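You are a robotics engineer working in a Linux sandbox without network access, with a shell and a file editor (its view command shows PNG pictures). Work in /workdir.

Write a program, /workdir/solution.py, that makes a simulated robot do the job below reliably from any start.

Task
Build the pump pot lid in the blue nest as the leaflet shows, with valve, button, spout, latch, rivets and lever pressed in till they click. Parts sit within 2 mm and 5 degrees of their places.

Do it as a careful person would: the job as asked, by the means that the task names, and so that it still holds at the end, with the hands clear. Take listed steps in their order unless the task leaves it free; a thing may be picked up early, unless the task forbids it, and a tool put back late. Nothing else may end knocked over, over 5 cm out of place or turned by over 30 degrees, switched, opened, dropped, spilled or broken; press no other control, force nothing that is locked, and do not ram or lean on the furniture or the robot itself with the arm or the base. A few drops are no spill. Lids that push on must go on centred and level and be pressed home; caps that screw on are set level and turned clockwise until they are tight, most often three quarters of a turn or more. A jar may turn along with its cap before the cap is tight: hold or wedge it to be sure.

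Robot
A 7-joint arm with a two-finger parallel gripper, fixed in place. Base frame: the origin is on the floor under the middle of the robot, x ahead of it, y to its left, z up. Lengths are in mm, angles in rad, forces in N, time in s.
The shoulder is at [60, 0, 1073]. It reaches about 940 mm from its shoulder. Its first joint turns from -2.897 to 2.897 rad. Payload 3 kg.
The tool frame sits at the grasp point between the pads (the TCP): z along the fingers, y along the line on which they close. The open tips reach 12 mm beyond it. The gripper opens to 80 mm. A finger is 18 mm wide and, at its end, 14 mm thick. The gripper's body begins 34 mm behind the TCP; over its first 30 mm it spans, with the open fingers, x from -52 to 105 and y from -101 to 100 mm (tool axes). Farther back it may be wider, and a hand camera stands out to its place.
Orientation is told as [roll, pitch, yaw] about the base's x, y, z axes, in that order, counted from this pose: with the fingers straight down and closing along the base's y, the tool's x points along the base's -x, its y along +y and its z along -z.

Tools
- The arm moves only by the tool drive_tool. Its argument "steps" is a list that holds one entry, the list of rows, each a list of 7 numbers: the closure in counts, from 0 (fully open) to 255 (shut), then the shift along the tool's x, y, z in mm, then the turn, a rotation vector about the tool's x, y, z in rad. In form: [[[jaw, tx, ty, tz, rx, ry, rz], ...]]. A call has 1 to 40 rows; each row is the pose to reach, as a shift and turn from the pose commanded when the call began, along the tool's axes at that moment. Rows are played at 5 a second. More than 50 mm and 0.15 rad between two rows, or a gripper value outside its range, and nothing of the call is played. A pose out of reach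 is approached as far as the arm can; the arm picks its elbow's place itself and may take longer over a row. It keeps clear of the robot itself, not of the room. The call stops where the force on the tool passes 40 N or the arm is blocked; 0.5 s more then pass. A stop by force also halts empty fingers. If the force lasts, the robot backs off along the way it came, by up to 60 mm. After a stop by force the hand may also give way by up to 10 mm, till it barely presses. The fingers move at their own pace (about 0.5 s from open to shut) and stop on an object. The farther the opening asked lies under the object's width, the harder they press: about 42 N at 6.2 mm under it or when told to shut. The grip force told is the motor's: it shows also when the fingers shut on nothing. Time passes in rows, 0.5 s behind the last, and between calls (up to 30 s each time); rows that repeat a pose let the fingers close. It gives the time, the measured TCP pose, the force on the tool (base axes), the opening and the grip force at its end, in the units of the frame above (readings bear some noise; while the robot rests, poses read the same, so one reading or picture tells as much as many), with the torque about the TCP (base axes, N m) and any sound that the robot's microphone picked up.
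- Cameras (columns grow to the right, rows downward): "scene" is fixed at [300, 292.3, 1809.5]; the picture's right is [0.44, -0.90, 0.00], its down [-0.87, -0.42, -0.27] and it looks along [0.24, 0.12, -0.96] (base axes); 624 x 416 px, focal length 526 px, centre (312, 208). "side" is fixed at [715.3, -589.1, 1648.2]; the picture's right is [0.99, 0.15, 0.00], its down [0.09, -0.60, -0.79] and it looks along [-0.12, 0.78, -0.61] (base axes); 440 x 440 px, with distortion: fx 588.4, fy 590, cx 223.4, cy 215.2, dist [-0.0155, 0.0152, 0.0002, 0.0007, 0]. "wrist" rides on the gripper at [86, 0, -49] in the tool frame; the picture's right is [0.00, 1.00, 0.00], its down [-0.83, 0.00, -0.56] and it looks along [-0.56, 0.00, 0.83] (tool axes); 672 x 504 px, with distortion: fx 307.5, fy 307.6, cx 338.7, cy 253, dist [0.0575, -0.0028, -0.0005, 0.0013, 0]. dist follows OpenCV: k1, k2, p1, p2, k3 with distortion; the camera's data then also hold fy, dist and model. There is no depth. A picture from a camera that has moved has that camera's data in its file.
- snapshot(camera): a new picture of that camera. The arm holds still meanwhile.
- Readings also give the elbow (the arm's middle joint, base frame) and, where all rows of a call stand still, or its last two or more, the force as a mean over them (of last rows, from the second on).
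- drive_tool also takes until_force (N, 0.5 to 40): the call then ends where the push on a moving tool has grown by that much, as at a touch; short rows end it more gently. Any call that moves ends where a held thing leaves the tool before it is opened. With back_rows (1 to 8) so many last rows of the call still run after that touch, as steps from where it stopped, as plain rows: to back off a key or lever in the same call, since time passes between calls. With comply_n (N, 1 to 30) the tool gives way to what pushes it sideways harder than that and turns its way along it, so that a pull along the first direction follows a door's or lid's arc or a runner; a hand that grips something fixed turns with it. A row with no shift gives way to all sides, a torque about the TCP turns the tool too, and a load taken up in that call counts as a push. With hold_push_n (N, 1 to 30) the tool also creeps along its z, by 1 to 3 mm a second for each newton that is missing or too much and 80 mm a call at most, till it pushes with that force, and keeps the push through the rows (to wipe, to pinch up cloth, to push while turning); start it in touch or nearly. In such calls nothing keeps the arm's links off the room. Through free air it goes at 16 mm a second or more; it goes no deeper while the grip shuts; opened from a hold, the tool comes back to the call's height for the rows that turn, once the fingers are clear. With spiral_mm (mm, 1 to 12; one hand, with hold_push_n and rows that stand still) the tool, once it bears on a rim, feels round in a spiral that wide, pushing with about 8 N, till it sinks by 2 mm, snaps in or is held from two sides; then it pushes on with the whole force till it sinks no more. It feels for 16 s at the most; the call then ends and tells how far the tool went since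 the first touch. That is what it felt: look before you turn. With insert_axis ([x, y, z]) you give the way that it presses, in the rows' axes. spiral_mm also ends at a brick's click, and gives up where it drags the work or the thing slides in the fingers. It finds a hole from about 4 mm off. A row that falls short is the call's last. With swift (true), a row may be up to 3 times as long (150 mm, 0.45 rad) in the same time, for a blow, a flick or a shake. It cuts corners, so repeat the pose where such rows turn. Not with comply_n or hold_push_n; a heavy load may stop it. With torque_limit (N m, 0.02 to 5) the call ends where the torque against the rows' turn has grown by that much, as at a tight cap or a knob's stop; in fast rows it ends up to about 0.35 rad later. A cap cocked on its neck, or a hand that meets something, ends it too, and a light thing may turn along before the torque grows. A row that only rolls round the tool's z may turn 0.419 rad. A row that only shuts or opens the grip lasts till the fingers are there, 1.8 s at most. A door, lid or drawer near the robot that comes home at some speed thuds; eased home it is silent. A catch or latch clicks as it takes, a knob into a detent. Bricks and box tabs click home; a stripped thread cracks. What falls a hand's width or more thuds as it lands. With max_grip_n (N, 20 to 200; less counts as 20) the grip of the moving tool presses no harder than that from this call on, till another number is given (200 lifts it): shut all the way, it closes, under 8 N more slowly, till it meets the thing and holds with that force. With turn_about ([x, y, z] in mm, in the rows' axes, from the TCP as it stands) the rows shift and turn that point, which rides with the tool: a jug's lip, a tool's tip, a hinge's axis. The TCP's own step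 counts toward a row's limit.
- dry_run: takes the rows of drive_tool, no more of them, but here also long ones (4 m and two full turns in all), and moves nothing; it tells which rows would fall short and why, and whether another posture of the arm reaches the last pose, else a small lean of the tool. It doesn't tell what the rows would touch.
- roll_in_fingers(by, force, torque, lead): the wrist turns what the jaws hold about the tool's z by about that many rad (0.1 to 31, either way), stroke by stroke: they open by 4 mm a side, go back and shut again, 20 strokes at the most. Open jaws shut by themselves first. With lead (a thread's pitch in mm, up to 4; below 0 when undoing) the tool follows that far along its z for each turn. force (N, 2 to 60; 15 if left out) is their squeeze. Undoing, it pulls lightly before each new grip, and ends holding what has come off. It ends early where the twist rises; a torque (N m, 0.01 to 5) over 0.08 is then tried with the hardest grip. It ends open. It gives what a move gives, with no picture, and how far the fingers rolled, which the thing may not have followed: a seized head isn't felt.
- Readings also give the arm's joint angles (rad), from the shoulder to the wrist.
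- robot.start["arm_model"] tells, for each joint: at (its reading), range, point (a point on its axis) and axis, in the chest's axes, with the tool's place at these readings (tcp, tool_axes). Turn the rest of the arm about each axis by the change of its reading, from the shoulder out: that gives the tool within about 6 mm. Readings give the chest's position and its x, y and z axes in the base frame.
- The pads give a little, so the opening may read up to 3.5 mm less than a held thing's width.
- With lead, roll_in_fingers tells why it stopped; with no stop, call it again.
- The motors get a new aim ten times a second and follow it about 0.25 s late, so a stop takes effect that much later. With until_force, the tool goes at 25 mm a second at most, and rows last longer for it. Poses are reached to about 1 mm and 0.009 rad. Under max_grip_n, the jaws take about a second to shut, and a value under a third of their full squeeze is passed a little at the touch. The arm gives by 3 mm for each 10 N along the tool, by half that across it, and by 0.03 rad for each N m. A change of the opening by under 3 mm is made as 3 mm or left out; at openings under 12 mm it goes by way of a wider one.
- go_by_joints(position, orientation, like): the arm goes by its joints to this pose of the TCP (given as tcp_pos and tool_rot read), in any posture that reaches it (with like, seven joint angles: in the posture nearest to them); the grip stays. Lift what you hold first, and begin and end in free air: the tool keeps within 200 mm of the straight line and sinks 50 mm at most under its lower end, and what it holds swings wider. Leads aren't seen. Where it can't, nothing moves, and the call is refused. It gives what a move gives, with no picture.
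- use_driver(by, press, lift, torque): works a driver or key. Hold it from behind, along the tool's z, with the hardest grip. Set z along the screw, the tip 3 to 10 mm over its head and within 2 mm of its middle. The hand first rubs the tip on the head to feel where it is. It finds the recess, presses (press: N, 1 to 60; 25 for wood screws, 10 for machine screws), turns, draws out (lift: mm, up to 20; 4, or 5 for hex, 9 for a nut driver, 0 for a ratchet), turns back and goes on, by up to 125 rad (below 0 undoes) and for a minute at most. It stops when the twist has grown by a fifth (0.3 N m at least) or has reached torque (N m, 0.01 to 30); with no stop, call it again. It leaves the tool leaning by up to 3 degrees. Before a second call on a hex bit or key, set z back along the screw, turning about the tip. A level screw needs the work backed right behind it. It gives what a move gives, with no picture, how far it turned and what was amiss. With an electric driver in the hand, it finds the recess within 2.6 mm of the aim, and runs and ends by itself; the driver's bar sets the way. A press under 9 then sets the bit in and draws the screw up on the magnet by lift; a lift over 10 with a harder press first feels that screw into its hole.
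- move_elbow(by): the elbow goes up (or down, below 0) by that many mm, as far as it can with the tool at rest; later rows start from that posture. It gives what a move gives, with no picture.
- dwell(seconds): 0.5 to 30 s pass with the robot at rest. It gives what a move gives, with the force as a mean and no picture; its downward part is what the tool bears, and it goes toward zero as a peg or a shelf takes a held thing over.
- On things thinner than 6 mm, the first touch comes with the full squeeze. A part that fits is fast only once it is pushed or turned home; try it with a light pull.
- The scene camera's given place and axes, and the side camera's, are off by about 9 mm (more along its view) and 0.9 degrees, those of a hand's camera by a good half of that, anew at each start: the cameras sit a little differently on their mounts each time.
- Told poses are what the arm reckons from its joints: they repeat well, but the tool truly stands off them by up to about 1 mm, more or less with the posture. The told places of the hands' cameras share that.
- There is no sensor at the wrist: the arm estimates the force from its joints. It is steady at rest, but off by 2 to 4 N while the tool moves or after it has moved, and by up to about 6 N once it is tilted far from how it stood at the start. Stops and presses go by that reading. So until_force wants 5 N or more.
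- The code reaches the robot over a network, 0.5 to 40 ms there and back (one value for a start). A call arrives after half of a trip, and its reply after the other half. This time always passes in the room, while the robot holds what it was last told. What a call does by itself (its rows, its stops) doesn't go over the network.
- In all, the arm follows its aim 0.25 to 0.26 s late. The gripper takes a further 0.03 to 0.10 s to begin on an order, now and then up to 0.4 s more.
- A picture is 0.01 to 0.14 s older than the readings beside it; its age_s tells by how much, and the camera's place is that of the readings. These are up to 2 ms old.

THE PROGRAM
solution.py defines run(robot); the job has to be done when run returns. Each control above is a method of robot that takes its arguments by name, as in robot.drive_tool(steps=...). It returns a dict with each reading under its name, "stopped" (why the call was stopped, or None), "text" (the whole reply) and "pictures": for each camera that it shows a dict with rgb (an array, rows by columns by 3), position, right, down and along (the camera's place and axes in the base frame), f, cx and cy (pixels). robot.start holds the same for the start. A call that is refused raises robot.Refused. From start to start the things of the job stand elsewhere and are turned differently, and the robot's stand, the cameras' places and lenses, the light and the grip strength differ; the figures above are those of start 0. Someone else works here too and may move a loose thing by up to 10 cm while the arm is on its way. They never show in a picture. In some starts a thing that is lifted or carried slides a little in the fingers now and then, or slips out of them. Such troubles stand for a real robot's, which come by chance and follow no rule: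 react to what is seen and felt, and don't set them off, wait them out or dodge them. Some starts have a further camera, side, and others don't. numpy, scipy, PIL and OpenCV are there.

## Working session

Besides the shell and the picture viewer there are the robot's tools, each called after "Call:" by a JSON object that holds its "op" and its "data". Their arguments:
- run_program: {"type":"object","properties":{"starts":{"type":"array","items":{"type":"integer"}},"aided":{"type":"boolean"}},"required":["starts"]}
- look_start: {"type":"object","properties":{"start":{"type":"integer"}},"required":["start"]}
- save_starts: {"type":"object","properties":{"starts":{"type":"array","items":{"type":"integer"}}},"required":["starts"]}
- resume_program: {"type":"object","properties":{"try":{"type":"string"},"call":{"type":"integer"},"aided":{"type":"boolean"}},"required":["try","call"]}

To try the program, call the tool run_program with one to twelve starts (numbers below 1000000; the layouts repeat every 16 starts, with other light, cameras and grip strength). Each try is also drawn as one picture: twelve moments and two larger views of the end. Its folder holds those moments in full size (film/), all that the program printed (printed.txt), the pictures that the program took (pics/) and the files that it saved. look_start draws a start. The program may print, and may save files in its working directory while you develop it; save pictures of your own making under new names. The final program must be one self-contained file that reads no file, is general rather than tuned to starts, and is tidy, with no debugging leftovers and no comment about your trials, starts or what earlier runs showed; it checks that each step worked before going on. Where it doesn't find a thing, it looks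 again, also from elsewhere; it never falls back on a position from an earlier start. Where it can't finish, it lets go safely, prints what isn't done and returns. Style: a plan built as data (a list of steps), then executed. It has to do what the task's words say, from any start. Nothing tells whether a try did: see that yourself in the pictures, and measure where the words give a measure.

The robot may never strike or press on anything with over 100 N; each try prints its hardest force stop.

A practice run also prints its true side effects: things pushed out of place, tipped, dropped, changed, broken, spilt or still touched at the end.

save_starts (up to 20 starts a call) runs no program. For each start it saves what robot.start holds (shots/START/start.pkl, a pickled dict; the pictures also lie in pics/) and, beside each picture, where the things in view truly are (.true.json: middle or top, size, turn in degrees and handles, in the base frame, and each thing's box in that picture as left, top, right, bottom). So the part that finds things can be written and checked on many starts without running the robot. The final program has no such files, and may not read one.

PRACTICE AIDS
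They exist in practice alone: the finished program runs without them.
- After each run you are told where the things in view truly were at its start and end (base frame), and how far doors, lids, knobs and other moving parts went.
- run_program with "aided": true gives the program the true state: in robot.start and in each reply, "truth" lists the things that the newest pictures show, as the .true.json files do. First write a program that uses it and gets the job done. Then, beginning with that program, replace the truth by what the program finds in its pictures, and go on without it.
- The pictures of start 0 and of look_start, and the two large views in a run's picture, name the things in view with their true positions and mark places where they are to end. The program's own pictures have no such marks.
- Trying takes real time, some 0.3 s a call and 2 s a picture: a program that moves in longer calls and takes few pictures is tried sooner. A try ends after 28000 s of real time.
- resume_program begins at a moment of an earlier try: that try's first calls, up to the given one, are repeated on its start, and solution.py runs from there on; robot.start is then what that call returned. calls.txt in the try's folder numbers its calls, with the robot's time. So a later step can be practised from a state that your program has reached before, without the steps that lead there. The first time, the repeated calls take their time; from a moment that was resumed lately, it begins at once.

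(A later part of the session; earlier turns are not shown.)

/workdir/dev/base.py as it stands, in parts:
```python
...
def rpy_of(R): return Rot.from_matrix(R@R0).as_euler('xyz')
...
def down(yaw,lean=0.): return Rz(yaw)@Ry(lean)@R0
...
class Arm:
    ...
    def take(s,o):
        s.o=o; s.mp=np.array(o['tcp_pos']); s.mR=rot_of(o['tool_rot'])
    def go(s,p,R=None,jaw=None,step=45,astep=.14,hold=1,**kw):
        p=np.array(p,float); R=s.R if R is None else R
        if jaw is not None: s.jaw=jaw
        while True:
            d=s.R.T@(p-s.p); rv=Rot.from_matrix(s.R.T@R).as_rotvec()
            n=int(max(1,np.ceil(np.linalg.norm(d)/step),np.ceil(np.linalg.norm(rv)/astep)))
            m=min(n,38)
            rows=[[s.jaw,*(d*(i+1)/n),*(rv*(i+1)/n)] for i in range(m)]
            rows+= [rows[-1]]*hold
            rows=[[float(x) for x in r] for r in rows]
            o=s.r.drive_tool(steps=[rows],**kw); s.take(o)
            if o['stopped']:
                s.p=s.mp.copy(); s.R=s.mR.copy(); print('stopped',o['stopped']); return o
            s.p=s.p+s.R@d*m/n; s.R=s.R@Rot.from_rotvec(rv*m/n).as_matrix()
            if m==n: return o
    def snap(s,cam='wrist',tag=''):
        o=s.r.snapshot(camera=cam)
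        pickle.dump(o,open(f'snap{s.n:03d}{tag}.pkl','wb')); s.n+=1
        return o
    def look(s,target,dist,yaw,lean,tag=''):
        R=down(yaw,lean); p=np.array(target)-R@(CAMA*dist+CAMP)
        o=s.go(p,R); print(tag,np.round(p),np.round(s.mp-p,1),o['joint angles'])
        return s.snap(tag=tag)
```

```bash
cd /workdir/runs/003_start0; ls . pics; cat calls.txt | head -20; python3 - <<'E'
import pickle,cv2,glob,numpy as np
fs=sorted(glob.glob('snap*.pkl'))
o=pickle.load(open(fs[0],'rb')); print({k:v for k,v in o.items() if k!='pictures'})
im=o['pictures']['wrist']['rgb'][::-1,::-1,::-1]
cv2.imwrite('/tmp/a.png',cv2.resize(im,None,fx=2.5,fy=2.5,interpolation=cv2.INTER_CUBIC))
E
```

```text
.:
calls.txt
film
film.png
pics
printed.txt
snap000far.pkl
snap001near.pkl
snap002near.pkl
snap003near.pkl
snap004near.pkl
snap005near.pkl
snap006near.pkl
snap007nest.pkl
snap008nest.pkl
snap009rack.pkl
snap010rack.pkl
snap011cover.pkl
snap012spout.pkl
snap013latch.pkl
snap014rivet.pkl
snap015housing.pkl
snap016housing.pkl
snap017housing.pkl
snap018bellows.pkl
solution.py

pics:
000_scene.json
000_scene.png
000_side.json
000_side.png
000_wrist.json
000_wrist.png
003_wrist.json
003_wrist.png
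006_wrist.json
006_wrist.png
008_wrist.json
008_wrist.png
010_wrist.json
010_wrist.png
013_wrist.json
013_wrist.png
015_wrist.json
015_wrist.png
017_wrist.json
017_wrist.png
021_wrist.json
021_wrist.png
023_wrist.json
023_wrist.png
026_wrist.json
026_wrist.png
028_wrist.json
028_wrist.png
030_wrist.json
030_wrist.png
033_wrist.json
033_wrist.png
035_wrist.json
035_wrist.png
039_wrist.json
039_wrist.png
041_wrist.json
041_wrist.png
043_wrist.json
043_wrist.png
046_wrist.json
046_wrist.png
048_wrist.json
048_wrist.png
1 2.0 s drive_tool
2 4.7 s drive_tool
3 4.7 s snapshot
4 5.7 s drive_tool
5 5.7 s snapshot
6 7.4 s drive_tool
7 7.5 s snapshot
8 9.0 s drive_tool
9 9.0 s snapshot
10 11.7 s drive_tool
11 11.7 s snapshot
12 13.0 s drive_tool
13 13.1 s snapshot
14 14.6 s drive_tool
15 14.6 s snapshot
16 16.8 s drive_tool
17 18.1 s drive_tool
18 18.1 s snapshot
19 19.7 s drive_tool
20 19.7 s snapshot
{'stopped': None, 'text': 'taken', 'taken': '', 'truth': [{'name': 'black lid housing', 'centre': [328.0, 730.0, 779.0], 'size': [104.0, 155.0, 58.0], 'yaw': 166.0, 'tilt': 0, 'foot_top_z': [750.0, 808.0], 'handles': [[342.0, 787.0, 780.0]]}, {'name': 'large steel spring', 'centre': [359.0, 443.0, 766.0], 'size': [34.0, 34.0, 32.0], 'yaw': 1.0, 'tilt': 0, 'foot_top_z': [750.0, 782.0]}, {'name': 'white pump bellows', 'centre': [409.0, 328.0, 770.0], 'size': [56.0, 56.0, 40.0], 'yaw': -140.0, 'tilt': 0, 'foot_top_z': [750.0, 790.0]}, {'name': 'blue lid cover', 'centre': [718.0, 424.0, 764.0], 'size': [110.0, 110.0, 29.0], 'yaw': -154.0, 'tilt': 0, 'foot_top_z': [750.0, 779.0], 'handles': [[718.0, 424.0, 771.0]]}, {'name': 'green air valve', 'centre': [600.0, 281.0, 781.0], 'size': [18.0, 18.0, 23.0], 'yaw': -45.0, 'tilt': 0, 'foot_top_z': [770.0, 793.0]}, {'name': 'grey pump button',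 'centre': [491.0, 241.0, 764.0], 'size': [50.0, 50.0, 29.0], 'yaw': -140.0, 'tilt': 0, 'foot_top_z': [750.0, 779.0]}, {'name': 'chrome spout', 'centre': [552.0, 319.0, 761.0], 'size': [22.0, 33.0, 37.0], 'yaw': -25.0, 'tilt': 90, 'foot_top_z': [750.0, 772.0]}, {'name': 'red thumb latch', 'centre': [763.0, 143.0, 757.0], 'size': [24.0, 14.0, 40.0], 'yaw': -166.0, 'tilt': 90, 'foot_top_z': [750.0, 763.0]}, {'name': 'white push rivet', 'centre': [469.0, 562.0, 756.0], 'size': [13.0, 13.0, 24.0], 'yaw': 108.0, 'tilt': 90, 'foot_top_z': [750.0, 763.0]}, {'name': 'white push rivet', 'centre': [640.0, 120.0, 756.0], 'size': [13.0, 13.0, 24.0], 'yaw': 111.0, 'tilt': 90, 'foot_top_z': [750.0, 763.0]}, {'name': 'white push rivet', 'centre': [655.0, 303.0, 756.0], 'size': [13.0, 13.0, 24.0], 'yaw': 32.0, 'tilt': 90, 'foot_top_z': [750.0, 763.0]}, {'name': 'yellow lock lever', 'centre': [630.0, 249.0, 783.0], 'size': [15.0, 30.0, 23.0], 'yaw': -45.0, 'tilt': 0, 'foot_top_z': [771.0, 794.0]}, {'name': 'leaflet', 'centre': [789.0, 661.0, 883.0], 'size': [420.0, 193.0, 265.0], 'yaw': -49.0, 'tilt': 0, 'foot_top_z': [750.0, 1015.0]}, {'name': 'box of air valves', 'centre': [1061.0, 488.0, 835.0], 'size': [100.0, 70.0, 50.0], 'yaw': -39.0, 'tilt': 0, 'foot_top_z': [810.0, 860.0]}, {'name': 'box of latches', 'centre': [587.0, 976.0, 835.0], 'size': [100.0, 70.0, 50.0], 'yaw': -40.0, 'tilt': 0, 'foot_top_z': [810.0, 860.0]}]}
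```

View /tmp/a.png

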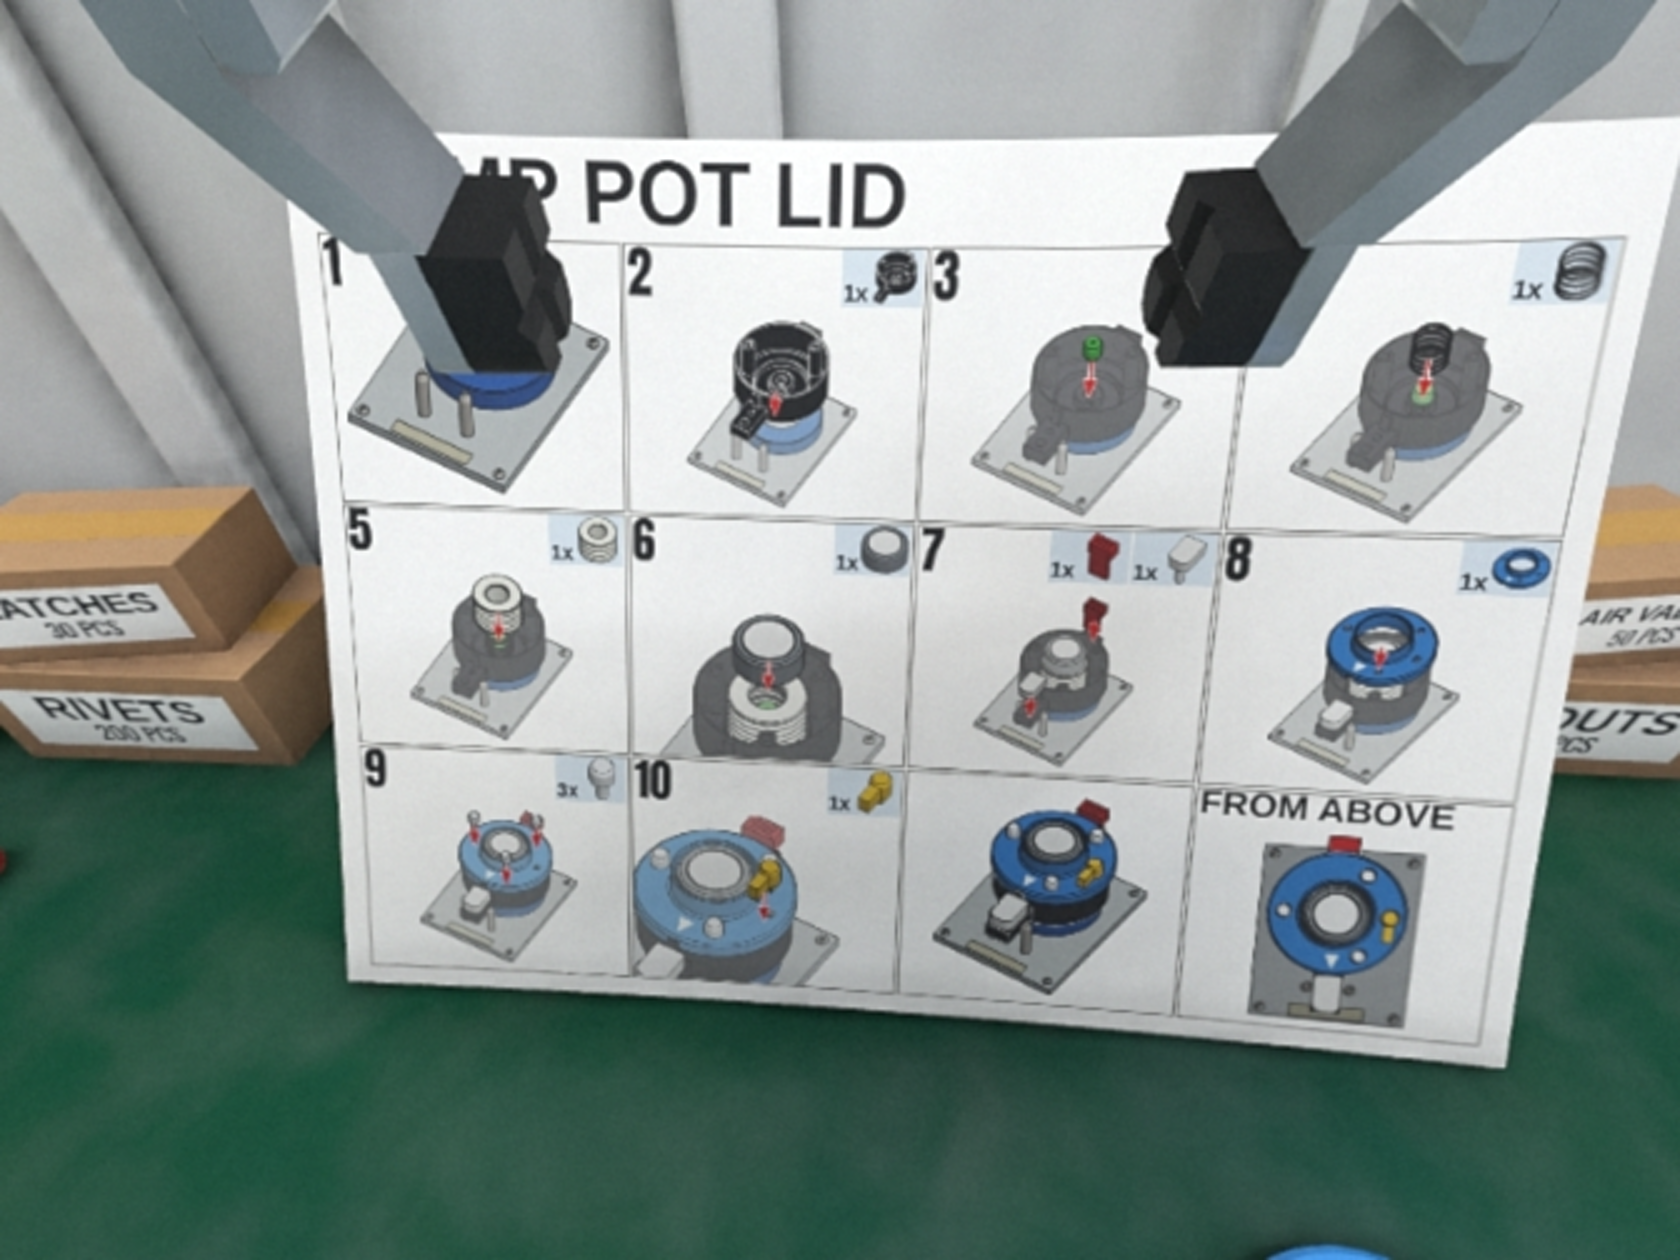

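```bash
cd /workdir/dev; python3 - <<'E'
s=open('base.py').read()
s=s.replace("            if o['stopped']:","            if o['stopped'] or np.linalg.norm(s.mp-(s.p+s.R@d*m/n))>15:\n                print(o['text'][:900])")
s=s.replace("o=s.r.snapshot(camera=cam)\n","o=s.r.snapshot(camera=cam); o['arm']={k:v for k,v in s.o.items() if k not in('pictures','truth')}\n")
open('base.py','w').write(s)
E
cat > t1.py <<'E'
def run(robot):
    a=Arm(robot)
    o=a.go([400,400,1050],down(np.pi/4)); print({k:v for k,v in o.items() if k not in('pictures','truth')},list(o['pictures']))
    y=np.radians(41)
    v=np.array([np.cos(y),np.sin(y),0]); u=np.array([v[1],-v[0],0]); z=np.array([0,0,1.])
    c=np.array([612-15,697-13,875.])
    up=v*.57+z*.82
    for j,ii in ((30,(130,)),(-25,(130,20,-110)),(-90,(-110,20,130))):
        for i in ii:
            a.look(c+u*i+up*j,150,y,-.42,'near')
    a.go([400,450,1000],down(np.pi/4))
    n=[358,507,780]
    a.look(n,190,np.pi/4,0,'nest')
    a.look(n,190,np.pi/4,.55,'nest')
    a.look([460,250,780],190,np.pi/4,.55,'rack')
    a.look([460,250,780],170,-np.pi/4,0,'rack')
    a.look([578,418,770],160,np.pi/4,0,'cover')
    a.look([578,418,770],160,np.pi/4,.55,'cover')
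    a.look([373,233,762],130,np.pi/4,0.55,'spout')
    a.look([373,233,762],130,-np.pi/4,0,'spout')
    a.look([373,233,762],130,np.pi*.75,0,'spout')
    a.go(a.p+[0,0,80])
    a.look([534,125,760],130,0,0,'latch')
    a.look([534,125,760],130,0,.55,'latch')
    a.look([534,125,760],130,np.pi/2,0,'latch')
    a.go(a.p+[0,0,120])
    a.look([284,531,760],150,np.pi/4,0,'rivet')
    a.go(a.p+[0,0,80])
    a.look([253,699,800],170,np.pi/4,0,'housing')
    a.look([253,699,800],170,np.pi/3,.55,'housing')
    a.look([253,699,800],170,np.pi*.75,0,'housing')
    a.look([430,610,780],170,np.pi/4,0,'bellows')
    a.look([307,308,780],150,np.pi/4,0.3,'button')
E
cat base.py t1.py > ../solution.py
```

```text
(no output)
```

Call:
{"op": "run_program", "data": {"starts": [7], "aided": true}}

```text
start 7: the program ran to its end; ended at 68 s after 55 calls; force stops 1, the hardest at 40 N; side effects: none; picture: runs/004_start7/film.png
truly, at the start (base frame, mm): black lid housing middle [253.0, 699.0, 779.0], turned 116.0 degrees; large steel spring middle [398.0, 653.0, 766.0], turned -32.0 degrees; white pump bellows middle [465.0, 572.0, 770.0], turned 22.0 degrees; blue lid cover middle [578.0, 418.0, 764.0], turned -176.0 degrees; green air valve middle [423.0, 317.0, 781.0], turned -45.0 degrees; grey pump button middle [307.0, 308.0, 764.0], turned -43.0 degrees; chrome spout middle [373.0, 233.0, 761.0], turned -102.0 degrees; red thumb latch middle [534.0, 125.0, 757.0], turned -48.0 degrees; white push rivet middle [393.0, 544.0, 764.0], turned 24.0 degrees; white push rivet middle [284.0, 531.0, 756.0], turned -42.0 degrees; white push rivet middle [362.0, 318.0, 756.0], turned -66.0 degrees; yellow lock lever middle [453.0, 285.0, 783.0], turned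 -45.0 degrees
truly, at the end (base frame, mm): black lid housing middle [253.0, 699.0, 779.0], turned 116.0 degrees; large steel spring middle [398.0, 653.0, 766.0], turned -32.0 degrees; white pump bellows middle [465.0, 572.0, 770.0], turned 22.0 degrees; blue lid cover middle [578.0, 418.0, 764.0], turned -176.0 degrees; green air valve middle [423.0, 317.0, 781.0], turned -45.0 degrees; grey pump button middle [307.0, 308.0, 764.0], turned -43.0 degrees; chrome spout middle [373.0, 233.0, 761.0], turned -102.0 degrees; red thumb latch middle [534.0, 125.0, 757.0], turned -48.0 degrees; white push rivet middle [393.0, 544.0, 764.0], turned 24.0 degrees; white push rivet middle [284.0, 531.0, 756.0], turned -42.0 degrees; white push rivet middle [362.0, 318.0, 756.0], turned -66.0 degrees; yellow lock lever middle [453.0, 285.0, 783.0], turned -45.0 degrees; leaflet middle [585.0, 696.0, 883.0], turned -44.0 degrees
-0.258, 1.871, -0.051]
t: 32.5
tcp_pos: [413.9, 272.1, 795.0]
tool_rot: [-0.002, 0.48, 0.787]
wrist_force: [1.1, 2.1, 0.0]
wrist_torque: [-0.17, 0.16, 0.13]
gripper_width: 80.0
gripper_force: 0.0
joint angles: [0.312, 0.483, 0.353, 2.201, -0.264, 0.986, 0.082]
elbow: [256.2, 93.2, 1317.0]
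joints allow a turn about the tool's z of: [2.793, -4.189]
chest position: [-0.2, -0.1, 1073.1]
chest axes: [[1.0, 0.0, 0.0], [0.0, 1.0, 0.0], [0.0, 0.0, 1.0]]
stops so far: 1, the hardest at 40 N
stopped in row 8: the force on the tool passed its limit at 40 N (the readings are from after the stop); the commanded pose is now the measured one
stopped stopped in row 8: the force on the tool passed its limit at 40 N (the readings are from after the stop); the commanded pose is now the measured one
spout [403. 263. 805.] [ 11.2   9.4 -10.3] [0.312, 0.483, 0.353, 2.201, -0.264, 0.986, 0.082]
spout [382. 224. 821.] [-0.7  0.2 -0.2] [0.449, 0.129, 0.143, 2.744, -0.07, 0.269, 1.449]
spout [364. 242. 821.] [ 0.  -0.1 -0.2] [-0.007, 0.155, 0.606, 2.744, -0.332, 0.284, -1.442]
latch [547. 125. 819.] [-0.3 -0.8  0.6] [-0.105, 0.36, 0.319, 2.377, -0.265, 0.435, 0.443]
latch [576. 125. 803.] [-0.5 -0.3  0.5] [-0.119, 0.684, 0.351, 1.82, -0.108, 1.213, 0.288]
latch [534. 138. 819.] [-0.8 -0.1  0.1] [-0.398, 0.408, 0.616, 2.391, -0.529, 0.469, -0.911]
rivet [285. 532. 836.] [ 0.8  1.  -0.8] [0.508, 0.583, 0.66, 2.077, -0.579, 0.672, 0.773]
housing [246. 692. 892.] [ 1.3  0.8 -1.2] [0.815, 0.846, 0.656, 1.45, -0.56, 1.037, 0.813]
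t: 59.8
tcp_pos: [262.5, 715.2, 885.9]
tool_rot: [-0.017, 0.302, 0.922]
wrist_force: [2.6, 1.1, -0.4]
wrist_torque: [-0.27, 0.4, 0.07]
gripper_width: 80.0
gripper_force: 0.1
joint angles: [1.114, 1.299, 0.576, 0.483, -0.443, 1.714, 0.449]
elbow: [162.0, 310.0, 1091.0]
out of reach, approached as far as the arm can: row 3 (row 3: the arm is stretched; short by 3.0 mm and 0.035 rad)
joints allow a turn about the tool's z of: [1.571, -4.014]
chest position: [-0.1, -0.1, 1073.1]
chest axes: [[1.0, 0.0, 0.0], [0.0, 1.0, 0.0001], [0.0, -0.0001, 1.0]]
stops so far: 1, the hardest at 40 N
stopped None
housing [273. 734. 883.] [-10.6 -18.7   2.6] [1.114, 1.299, 0.576, 0.483, -0.443, 1.714, 0.449]
housing [260. 692. 892.] [-0.1 -0.2  0.4] [0.648, 0.988, 0.923, 1.41, -0.819, 1.154, -0.665]
bellows [423. 603. 872.] [-0.1 -0.7  0.9] [0.489, 0.848, 0.691, 1.525, -0.604, 0.993, 0.569]
button [324. 325. 852.] [-0.5 -0.7  1.3] [-0.117, 0.304, 0.965, 2.452, -0.307, 0.841, 0.319]
```

```bash
cd /workdir/runs/004_start7; head -c 2600 printed.txt; cat > /workdir/dev/mont.py <<'E'
import pickle,cv2,sys,numpy as np
def load(f):
    o=pickle.load(open(f,'rb')); return list(o['pictures'].values())[0] if 'pictures' in o else o
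def mont(fs,out,crop=None,scale=1.5,cols=2,gamma=1.):
    ims=[]
    for f in fs:
        im=load(f)['rgb'][::-1,::-1,::-1]
        if crop: im=im[crop[1]:crop[3],crop[0]:crop[2]]
        im=(255*(im/255.)**gamma).astype(np.uint8)
        im=cv2.resize(im,None,fx=scale,fy=scale,interpolation=cv2.INTER_CUBIC)
        cv2.putText(im,f.split('/')[-1][:-4],(3,15),0,.5,(0,255,255),1); ims.append(im)
    while len(ims)%cols: ims.append(ims[0]*0)
    cv2.imwrite(out,np.vstack([np.hstack(ims[i:i+cols]) for i in range(0,len(ims),cols)]))
E
python3 - <<'E'
import sys,glob; sys.path.insert(0,'/workdir/dev')
from mont import *
fs=sorted(glob.glob('snap*.pkl')); print(fs)
mont([fs[0],fs[1],fs[5],fs[6]],'/tmp/a.png',(40,100,640,470),1.5)
mont(fs[7:13],'/tmp/b.png',(130,100,540,400),1.6,3)
mont(fs[13:19],'/tmp/c.png',(235,175,435,325),3,3)
mont(fs[19:25],'/tmp/d.png',(170,120,500,380),1.9,3,.6)
E
```

```text
{'stopped': None, 'text': "t: 2.4\ntcp_pos: [399.6, 400.4, 1050.3]\ntool_rot: [-0.002, 0.0, 0.785]\nwrist_force: [1.2, 0.3, -0.2]\nwrist_torque: [-0.11, 0.19, 0.05]\ngripper_width: 80.0\ngripper_force: 0.0\njoint angles: [0.511, -0.047, 0.353, 2.178, 0.017, 1.009, 0.07]\nelbow: [100.0, 55.0, 1391.9]\njoints allow a turn about the tool's z of: [1.92, -3.665]\nchest position: [-0.1, -0.0, 1073.1]\nchest axes: [[1.0, 0.0001, 0.0], [-0.0001, 1.0, 0.0], [0.0, 0.0, 1.0]]", 't': 2.4, 'tcp_pos': [399.6, 400.4, 1050.3], 'tool_rot': [-0.002, 0.0, 0.785], 'wrist_force': [1.2, 0.3, -0.2], 'wrist_torque': [-0.11, 0.19, 0.05], 'gripper_width': 80.0, 'gripper_force': 0.0, 'joint angles': [0.511, -0.047, 0.353, 2.178, 0.017, 1.009, 0.07], 'elbow': [100.0, 55.0, 1391.9], "joints allow a turn about the tool's z of": [1.92, -3.665], 'chest position': [-0.1, -0.0, 1073.1], 'chest axes': [[1.0, 0.0001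, 0.0], [-0.0001, 1.0, 0.0], [0.0, 0.0, 1.0]]} []
near [673. 578. 969.] [-0.5 -0.2 -0.1] [0.614, 0.888, 0.225, 1.131, -0.264, 0.726, 0.166]
near [650. 558. 924.] [0.  0.2 0.5] [0.597, 0.824, 0.209, 1.368, -0.284, 0.555, 0.204]
near [578. 641. 924.] [-0.7  0.  -0.3] [0.778, 0.866, 0.166, 1.281, -0.326, 0.607, 0.375]
near [492. 739. 924.] [-0.7 -0.3  0. ] [0.984, 1.023, 0.133, 0.984, -0.349, 0.763, 0.524]
near [464. 714. 871.] [-0.8 -0.4  0.3] [0.997, 0.942, 0.098, 1.267, -0.393, 0.565, 0.618]
near [550. 616. 871.] [-0.6  0.5  0.3] [0.789, 0.827, 0.133, 1.491, -0.37, 0.435, 0.449]
near [622. 533. 871.] [-0.7 -0.1  0.3] [0.592, 0.792, 0.187, 1.571, -0.333, 0.382, 0.264]
nest [344. 493. 889.] [-0.1 -0.6  0. ] [0.654, 0.347, 0.396, 2.152, -0.216, 0.679, 0.412]
nest [386. 535. 883.] [-0.6 -0.2  0.1] [0.728, 0.84, 0.374, 1.311, -0.131, 1.571, 0.309]
rack [488. 278. 883.] [ 0.  -0.2 -0.5] [0.368, 0.469, 0.262, 1.906, -0.197, 1.337, -0.049]
rack [453. 257. 872.] [ 0.2 -0.   0.1] [0.464, 0.134, 0.11, 2.505, -0.023, 0.504, 1.375]
cover [575. 415. 854.] [ 0.3  0.1 -0.6] [0.389, 0.649, 0.321, 1.756, -0.279, 0.784, 0.068]
cover [607. 447. 843.] [-4.4 -4.2  0.7] [0.642, 1.361, 0.236, 0.407, -0.258, 1.871, -0.051]
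t: 32.5
tcp_pos: [413.9, 272.1, 795.0]
tool_rot: [-0.002, 0.48, 0.787]
wrist_force: [1.1, 2.1, 0.0]
wrist_torque: [-0.17, 0.16, 0.13]
gripper_width: 80.0
gripper_force: 0.0
joint angles: [0.312, 0.483, 0.353, 2.201, -0.264, 0.986, 0.082]
elbow: [256.2, 93.2, 1317.0]
joints allow a turn about the tool's z of: [2.793, -4.189]
chest position: [-0.2, -0.1, 1073.1]
chest axes: [[1.0, 0.0, 0.0], [0.0, 1.0, 0.0], [0.0, 0.0, 1.0]]
stops so far: 1, the hardest at 40 N
stopped in row 8: the for['snap000near.pkl', 'snap001near.pkl', 'snap002near.pkl', 'snap003near.pkl', 'snap004near.pkl', 'snap005near.pkl', 'snap006near.pkl', 'snap007nest.pkl', 'snap008nest.pkl', 'snap009rack.pkl', 'snap010rack.pkl', 'snap011cover.pkl', 'snap012cover.pkl', 'snap013spout.pkl', 'snap014spout.pkl', 'snap015spout.pkl', 'snap016latch.pkl', 'snap017latch.pkl', 'snap018latch.pkl', 'snap019rivet.pkl', 'snap020housing.pkl', 'snap021housing.pkl', 'snap022housing.pkl', 'snap023bellows.pkl', 'snap024button.pkl']
```

View /tmp/a.png

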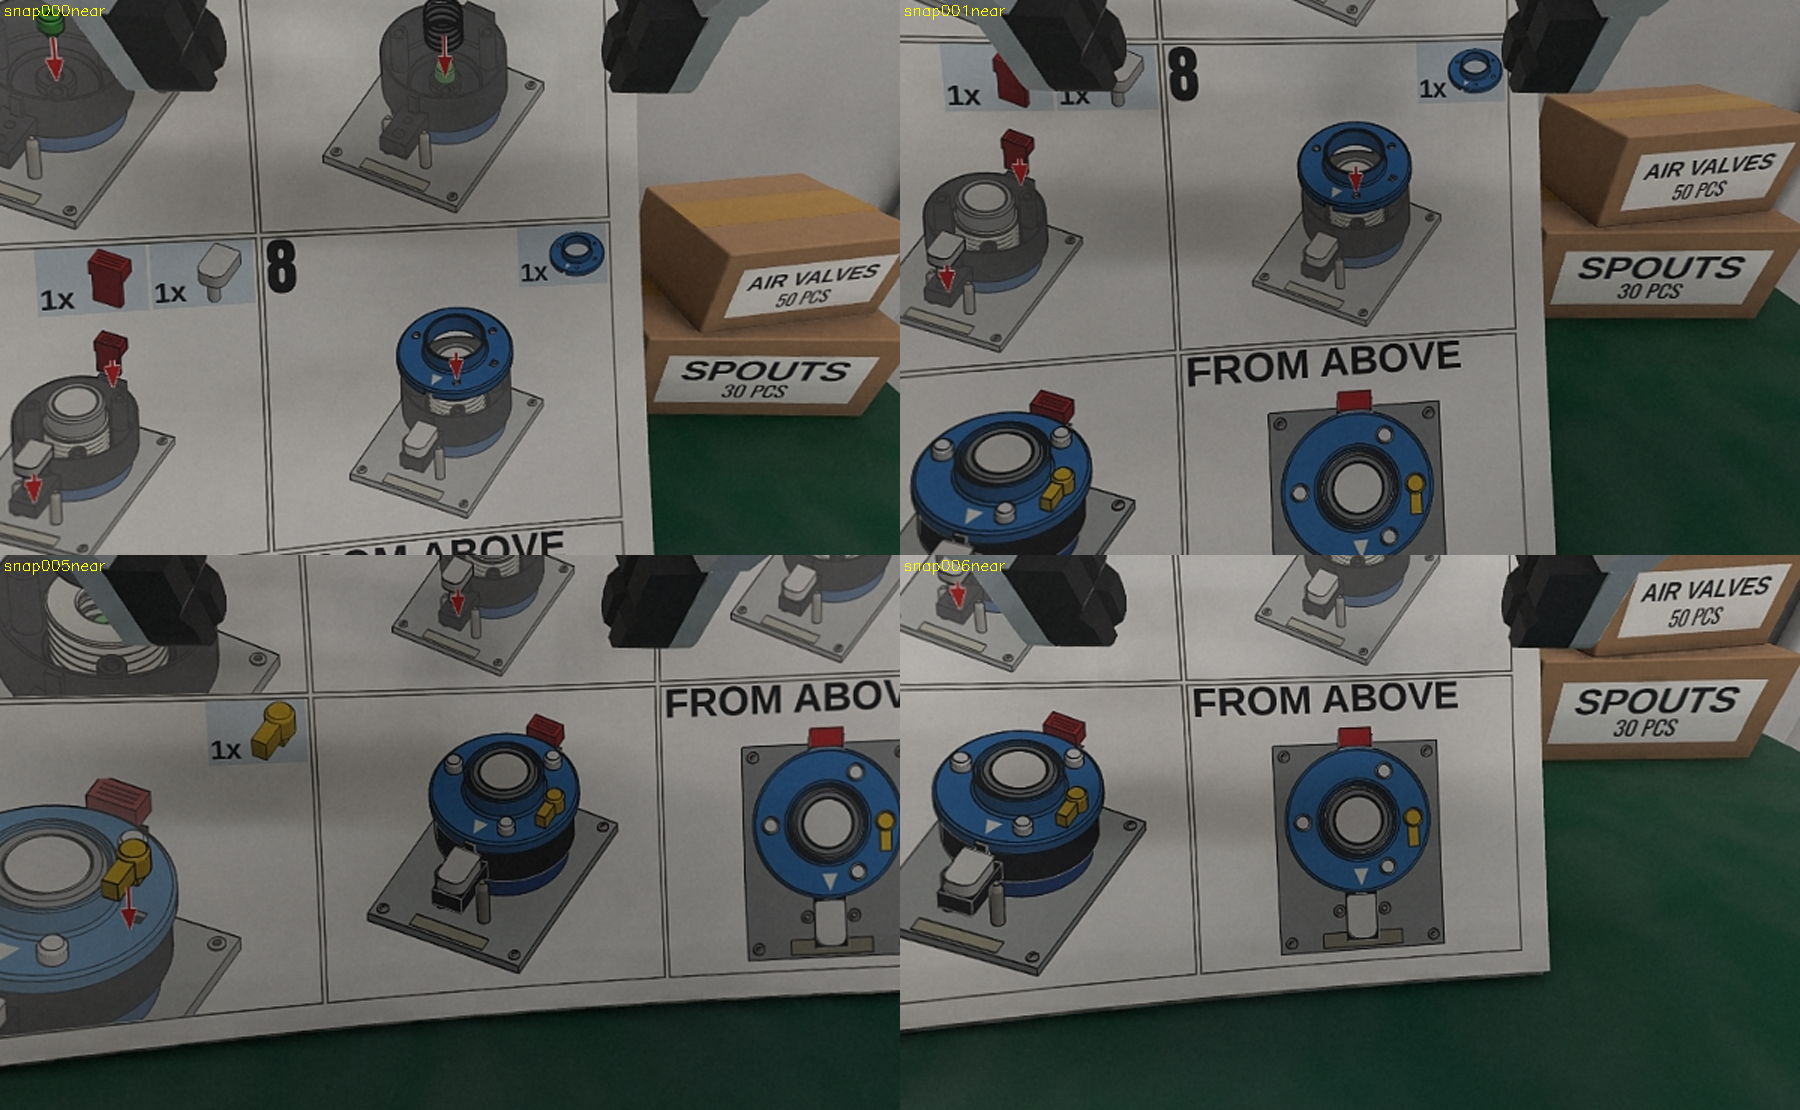

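View /tmp/b.png

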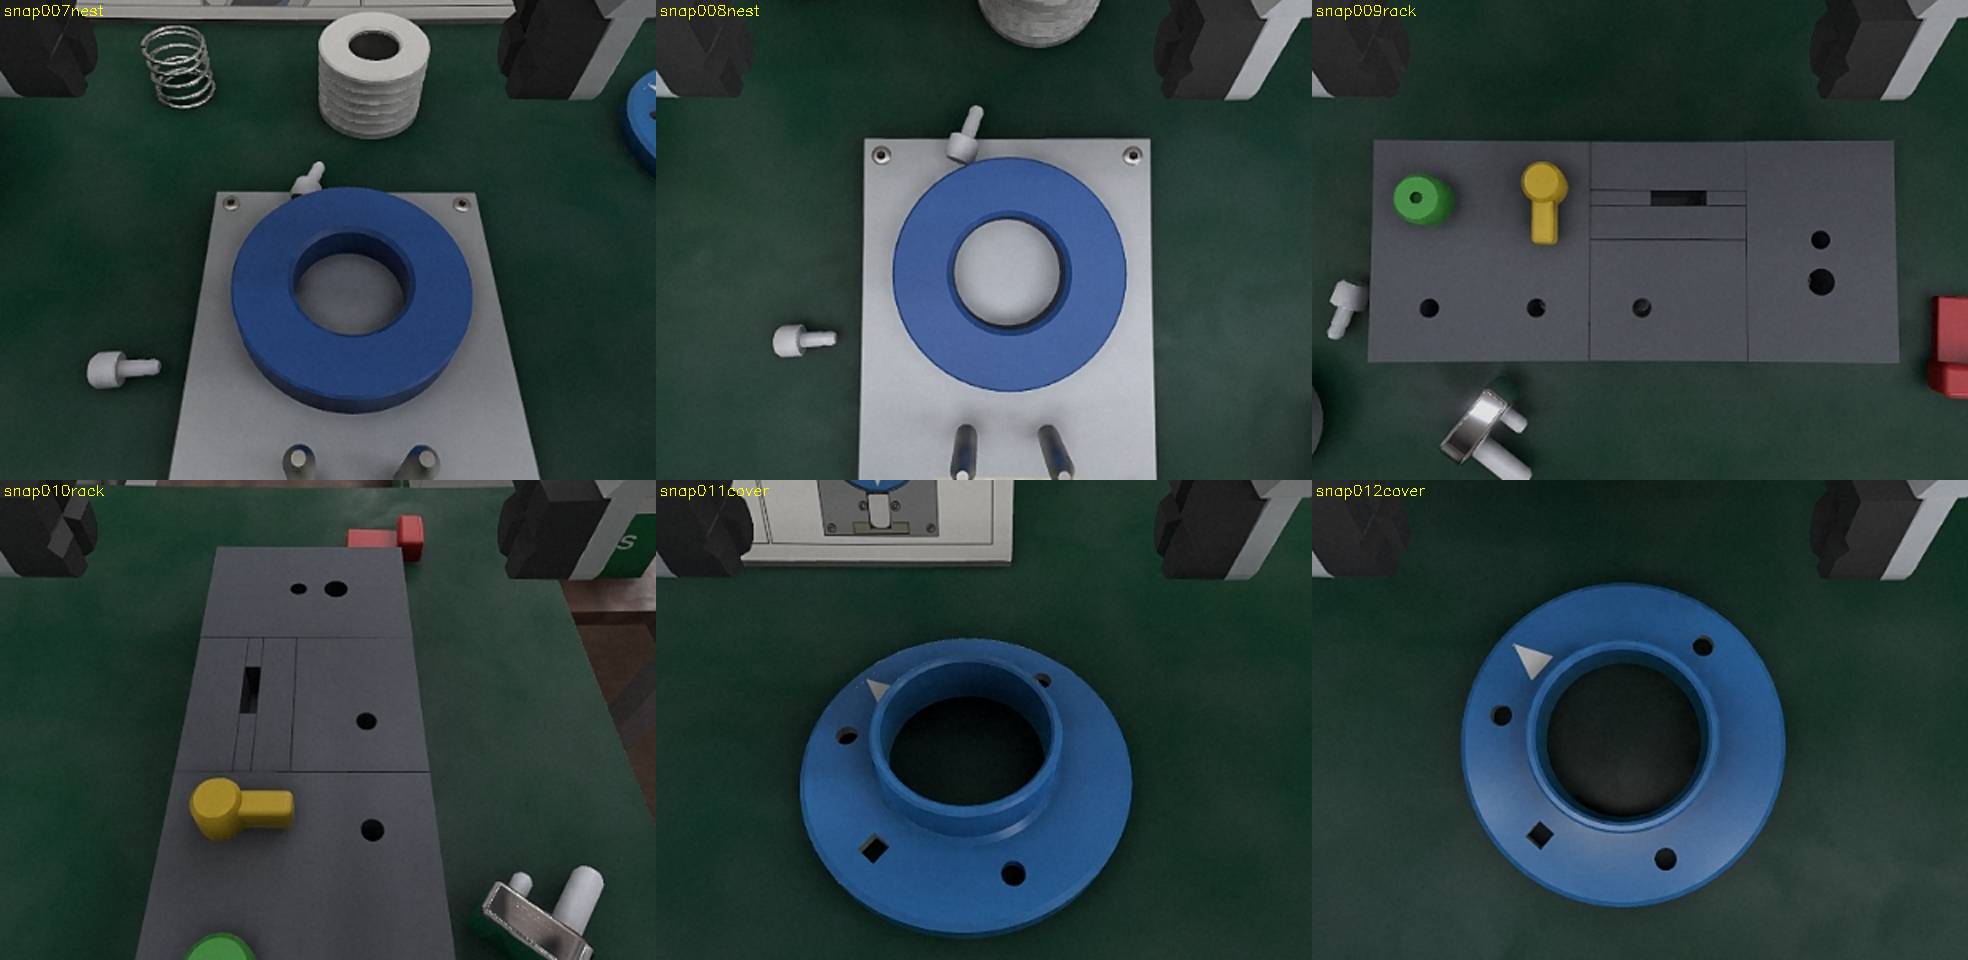

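View /tmp/c.png

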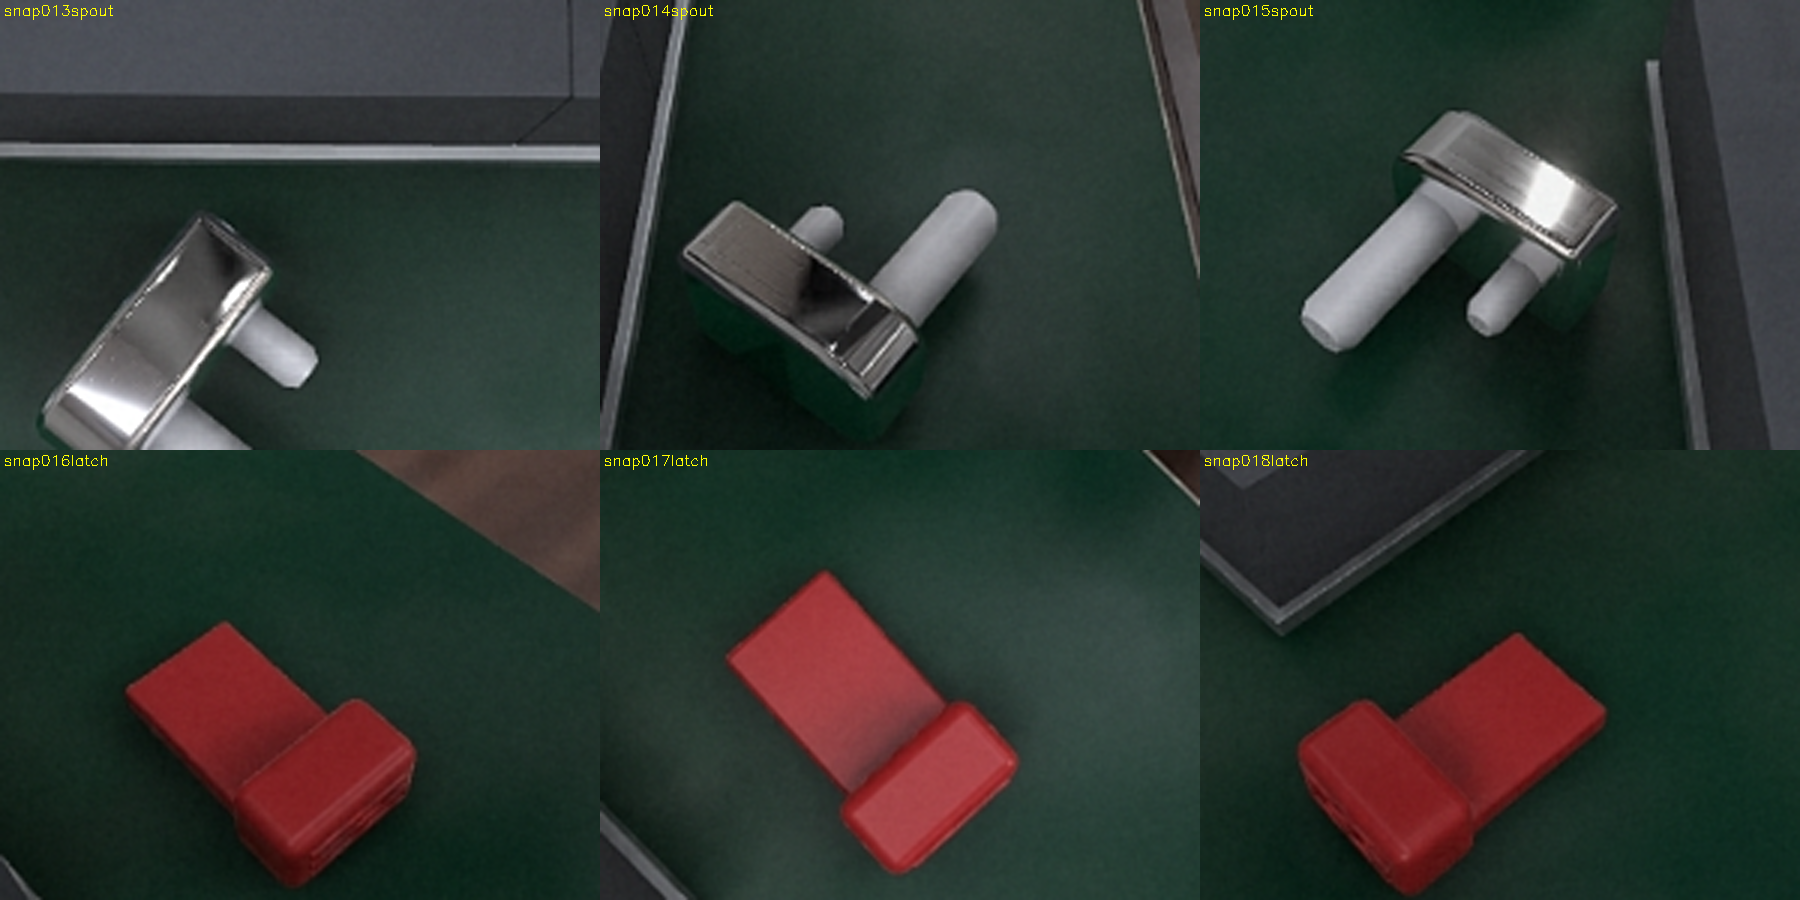

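View /tmp/d.png

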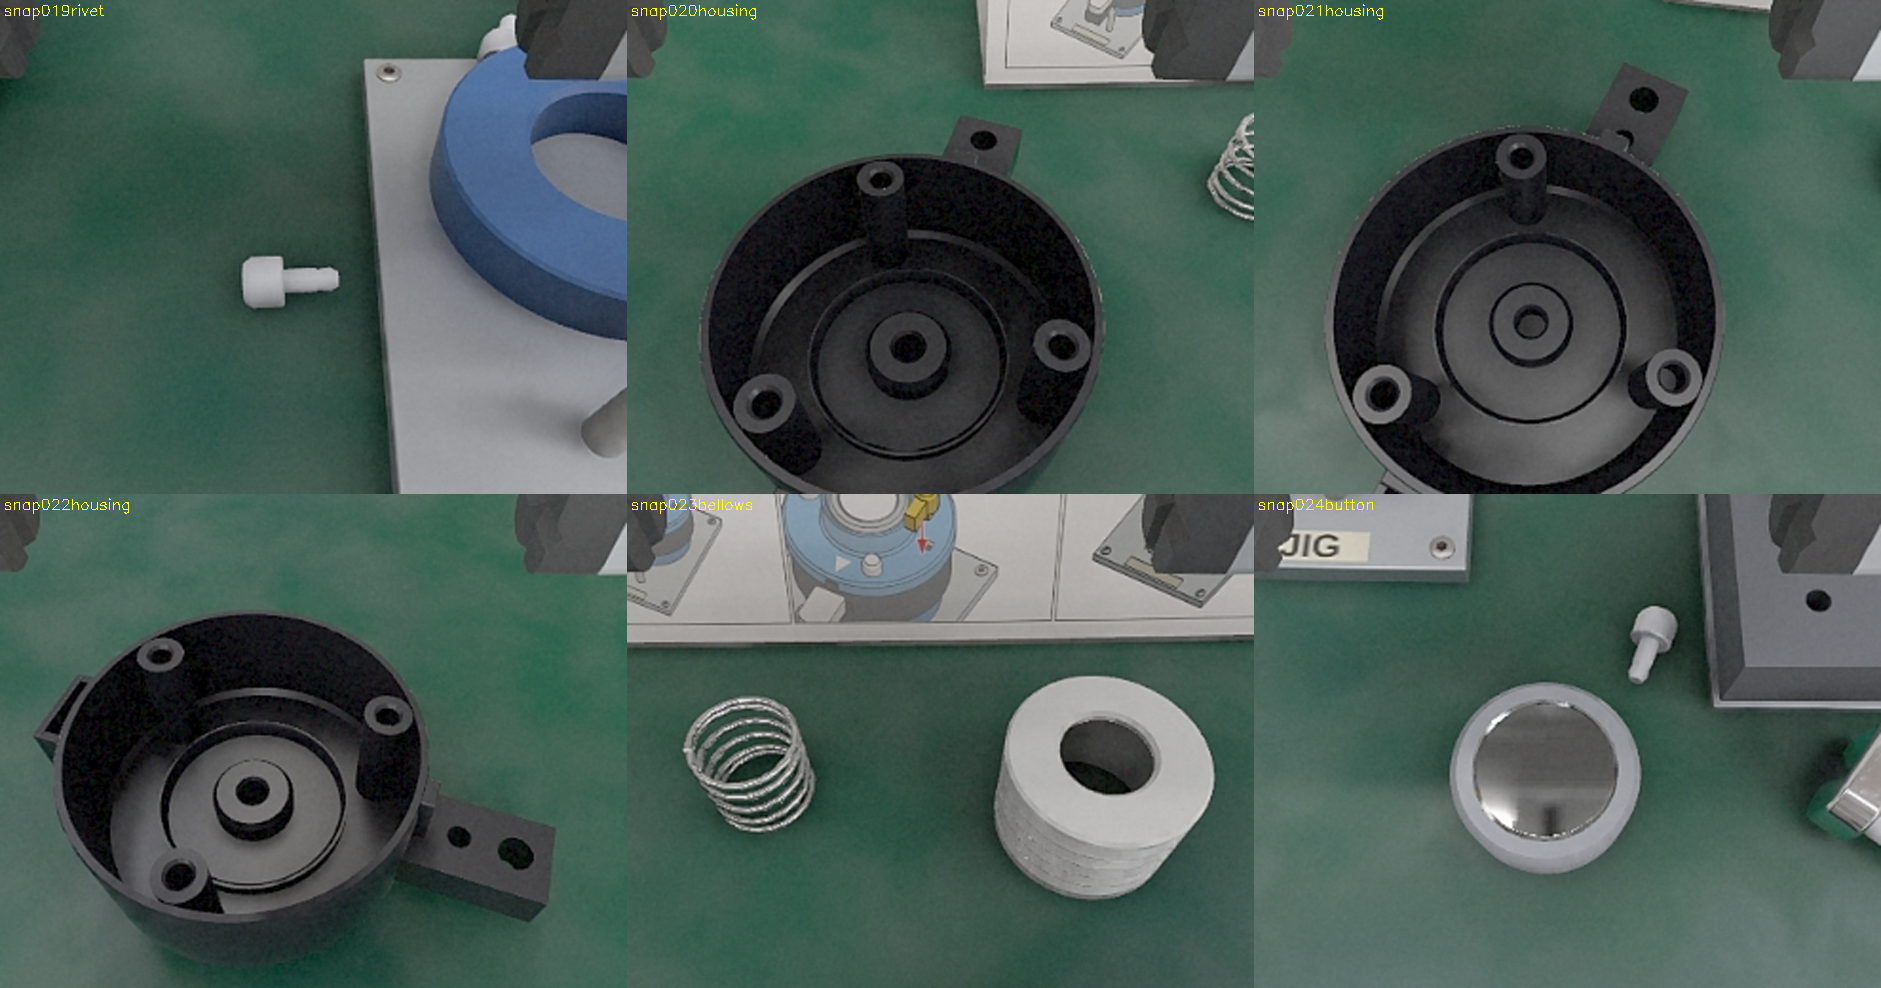

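```bash
cd /workdir/dev; cat > t2.py <<'E'
def run(robot):
    a=Arm(robot)
    P=np.array([280,528,0.])
    def touch(R,z0,z1,tag):
        a.go([P[0],P[1],z0],R,hold=2)
        f0=np.array(a.o['wrist_force'])
        o=a.go([P[0],P[1],z1],step=3,until_force=6,hold=0)
        print('TOUCH',tag,o['tcp_pos'],o['tool_rot'],np.round(np.array(o['wrist_force'])-f0,1),o['wrist_torque'],o['joint angles'],bool(o['stopped']))
        a.go([P[0],P[1],z0])
    a.go([280,528,900],down(np.radians(135)),jaw=200)
    for th in (0,20,35,45,55,62,70):
        touch(down(np.radians(135),np.radians(th)),815,750,('up',th))
    a.go([280,528,900],down(np.radians(135)))
    P[:2]=[280-80,528+80]
    for th in (20,30,40,50):
        touch(down(np.radians(135),np.radians(-th)),840,750,('dn',th))
    a.go([280,528,880],down(np.radians(60)),hold=3)
    for d in ([.3,0,0],[.3,0,0],[.3,0,0],[.3,0,0],[-.3,0,0],[-.3,0,0],[-.3,0,0],[-.3,0,0],[0,1,0],[0,-1,0],[0,0,.5],[0,0,-.5],[5,0,0],[-5,0,0],[0,0,-20],[0,0,20]):
        o=a.go(a.p+d,hold=0); print('small',d,np.round(a.mp-a.p,2),np.round(Rot.from_matrix(a.mR@a.R.T).as_rotvec(),4),o['wrist_force'])
    for j in (0,60,120,180,220,240,255):
        o=a.go(a.p,jaw=j,hold=2); print('jaw',j,o['gripper_width'],o['gripper_force'])
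        if j in (0,180,255): a.snap(tag='jaw')
    a.go([350,400,1100],down(np.radians(45)),jaw=100)
    c=robot.start['pictures']['scene']
    tgt=np.array([450,330,1440.])
    for rpy in ([np.pi/2,0,0.6],[np.pi/2,0,0.6]):
        pass
    Z=np.array([.7,-.7,0]); Z/=np.linalg.norm(Z); Y=np.array([0,0,1.])
    for k,Y in enumerate([np.array([0,0,1.]),np.array([.707,.707,0]),np.array([0,0,-1.])]):
        R=np.array([np.cross(Y,Z),Y,Z]).T
        try:
            o=robot.go_by_joints(position=[float(x) for x in tgt+Z*40],orientation=[float(x) for x in rpy_of(R)]); a.take(o); print(o['text'])
            a.snap('scene','hand')
        except robot.Refused as e: print('refused',e)
    print(robot.dry_run(steps=[[[0,0,0,900,0,0,0]]]))
E
sed -i "s/print(o\['text'\]\[:900\])/print([l for l in o['text'].split(chr(10)) if 'reach' in l or 'sound' in l])/" base.py
cat base.py t2.py > ../solution.py
```

```text
(no output)
```

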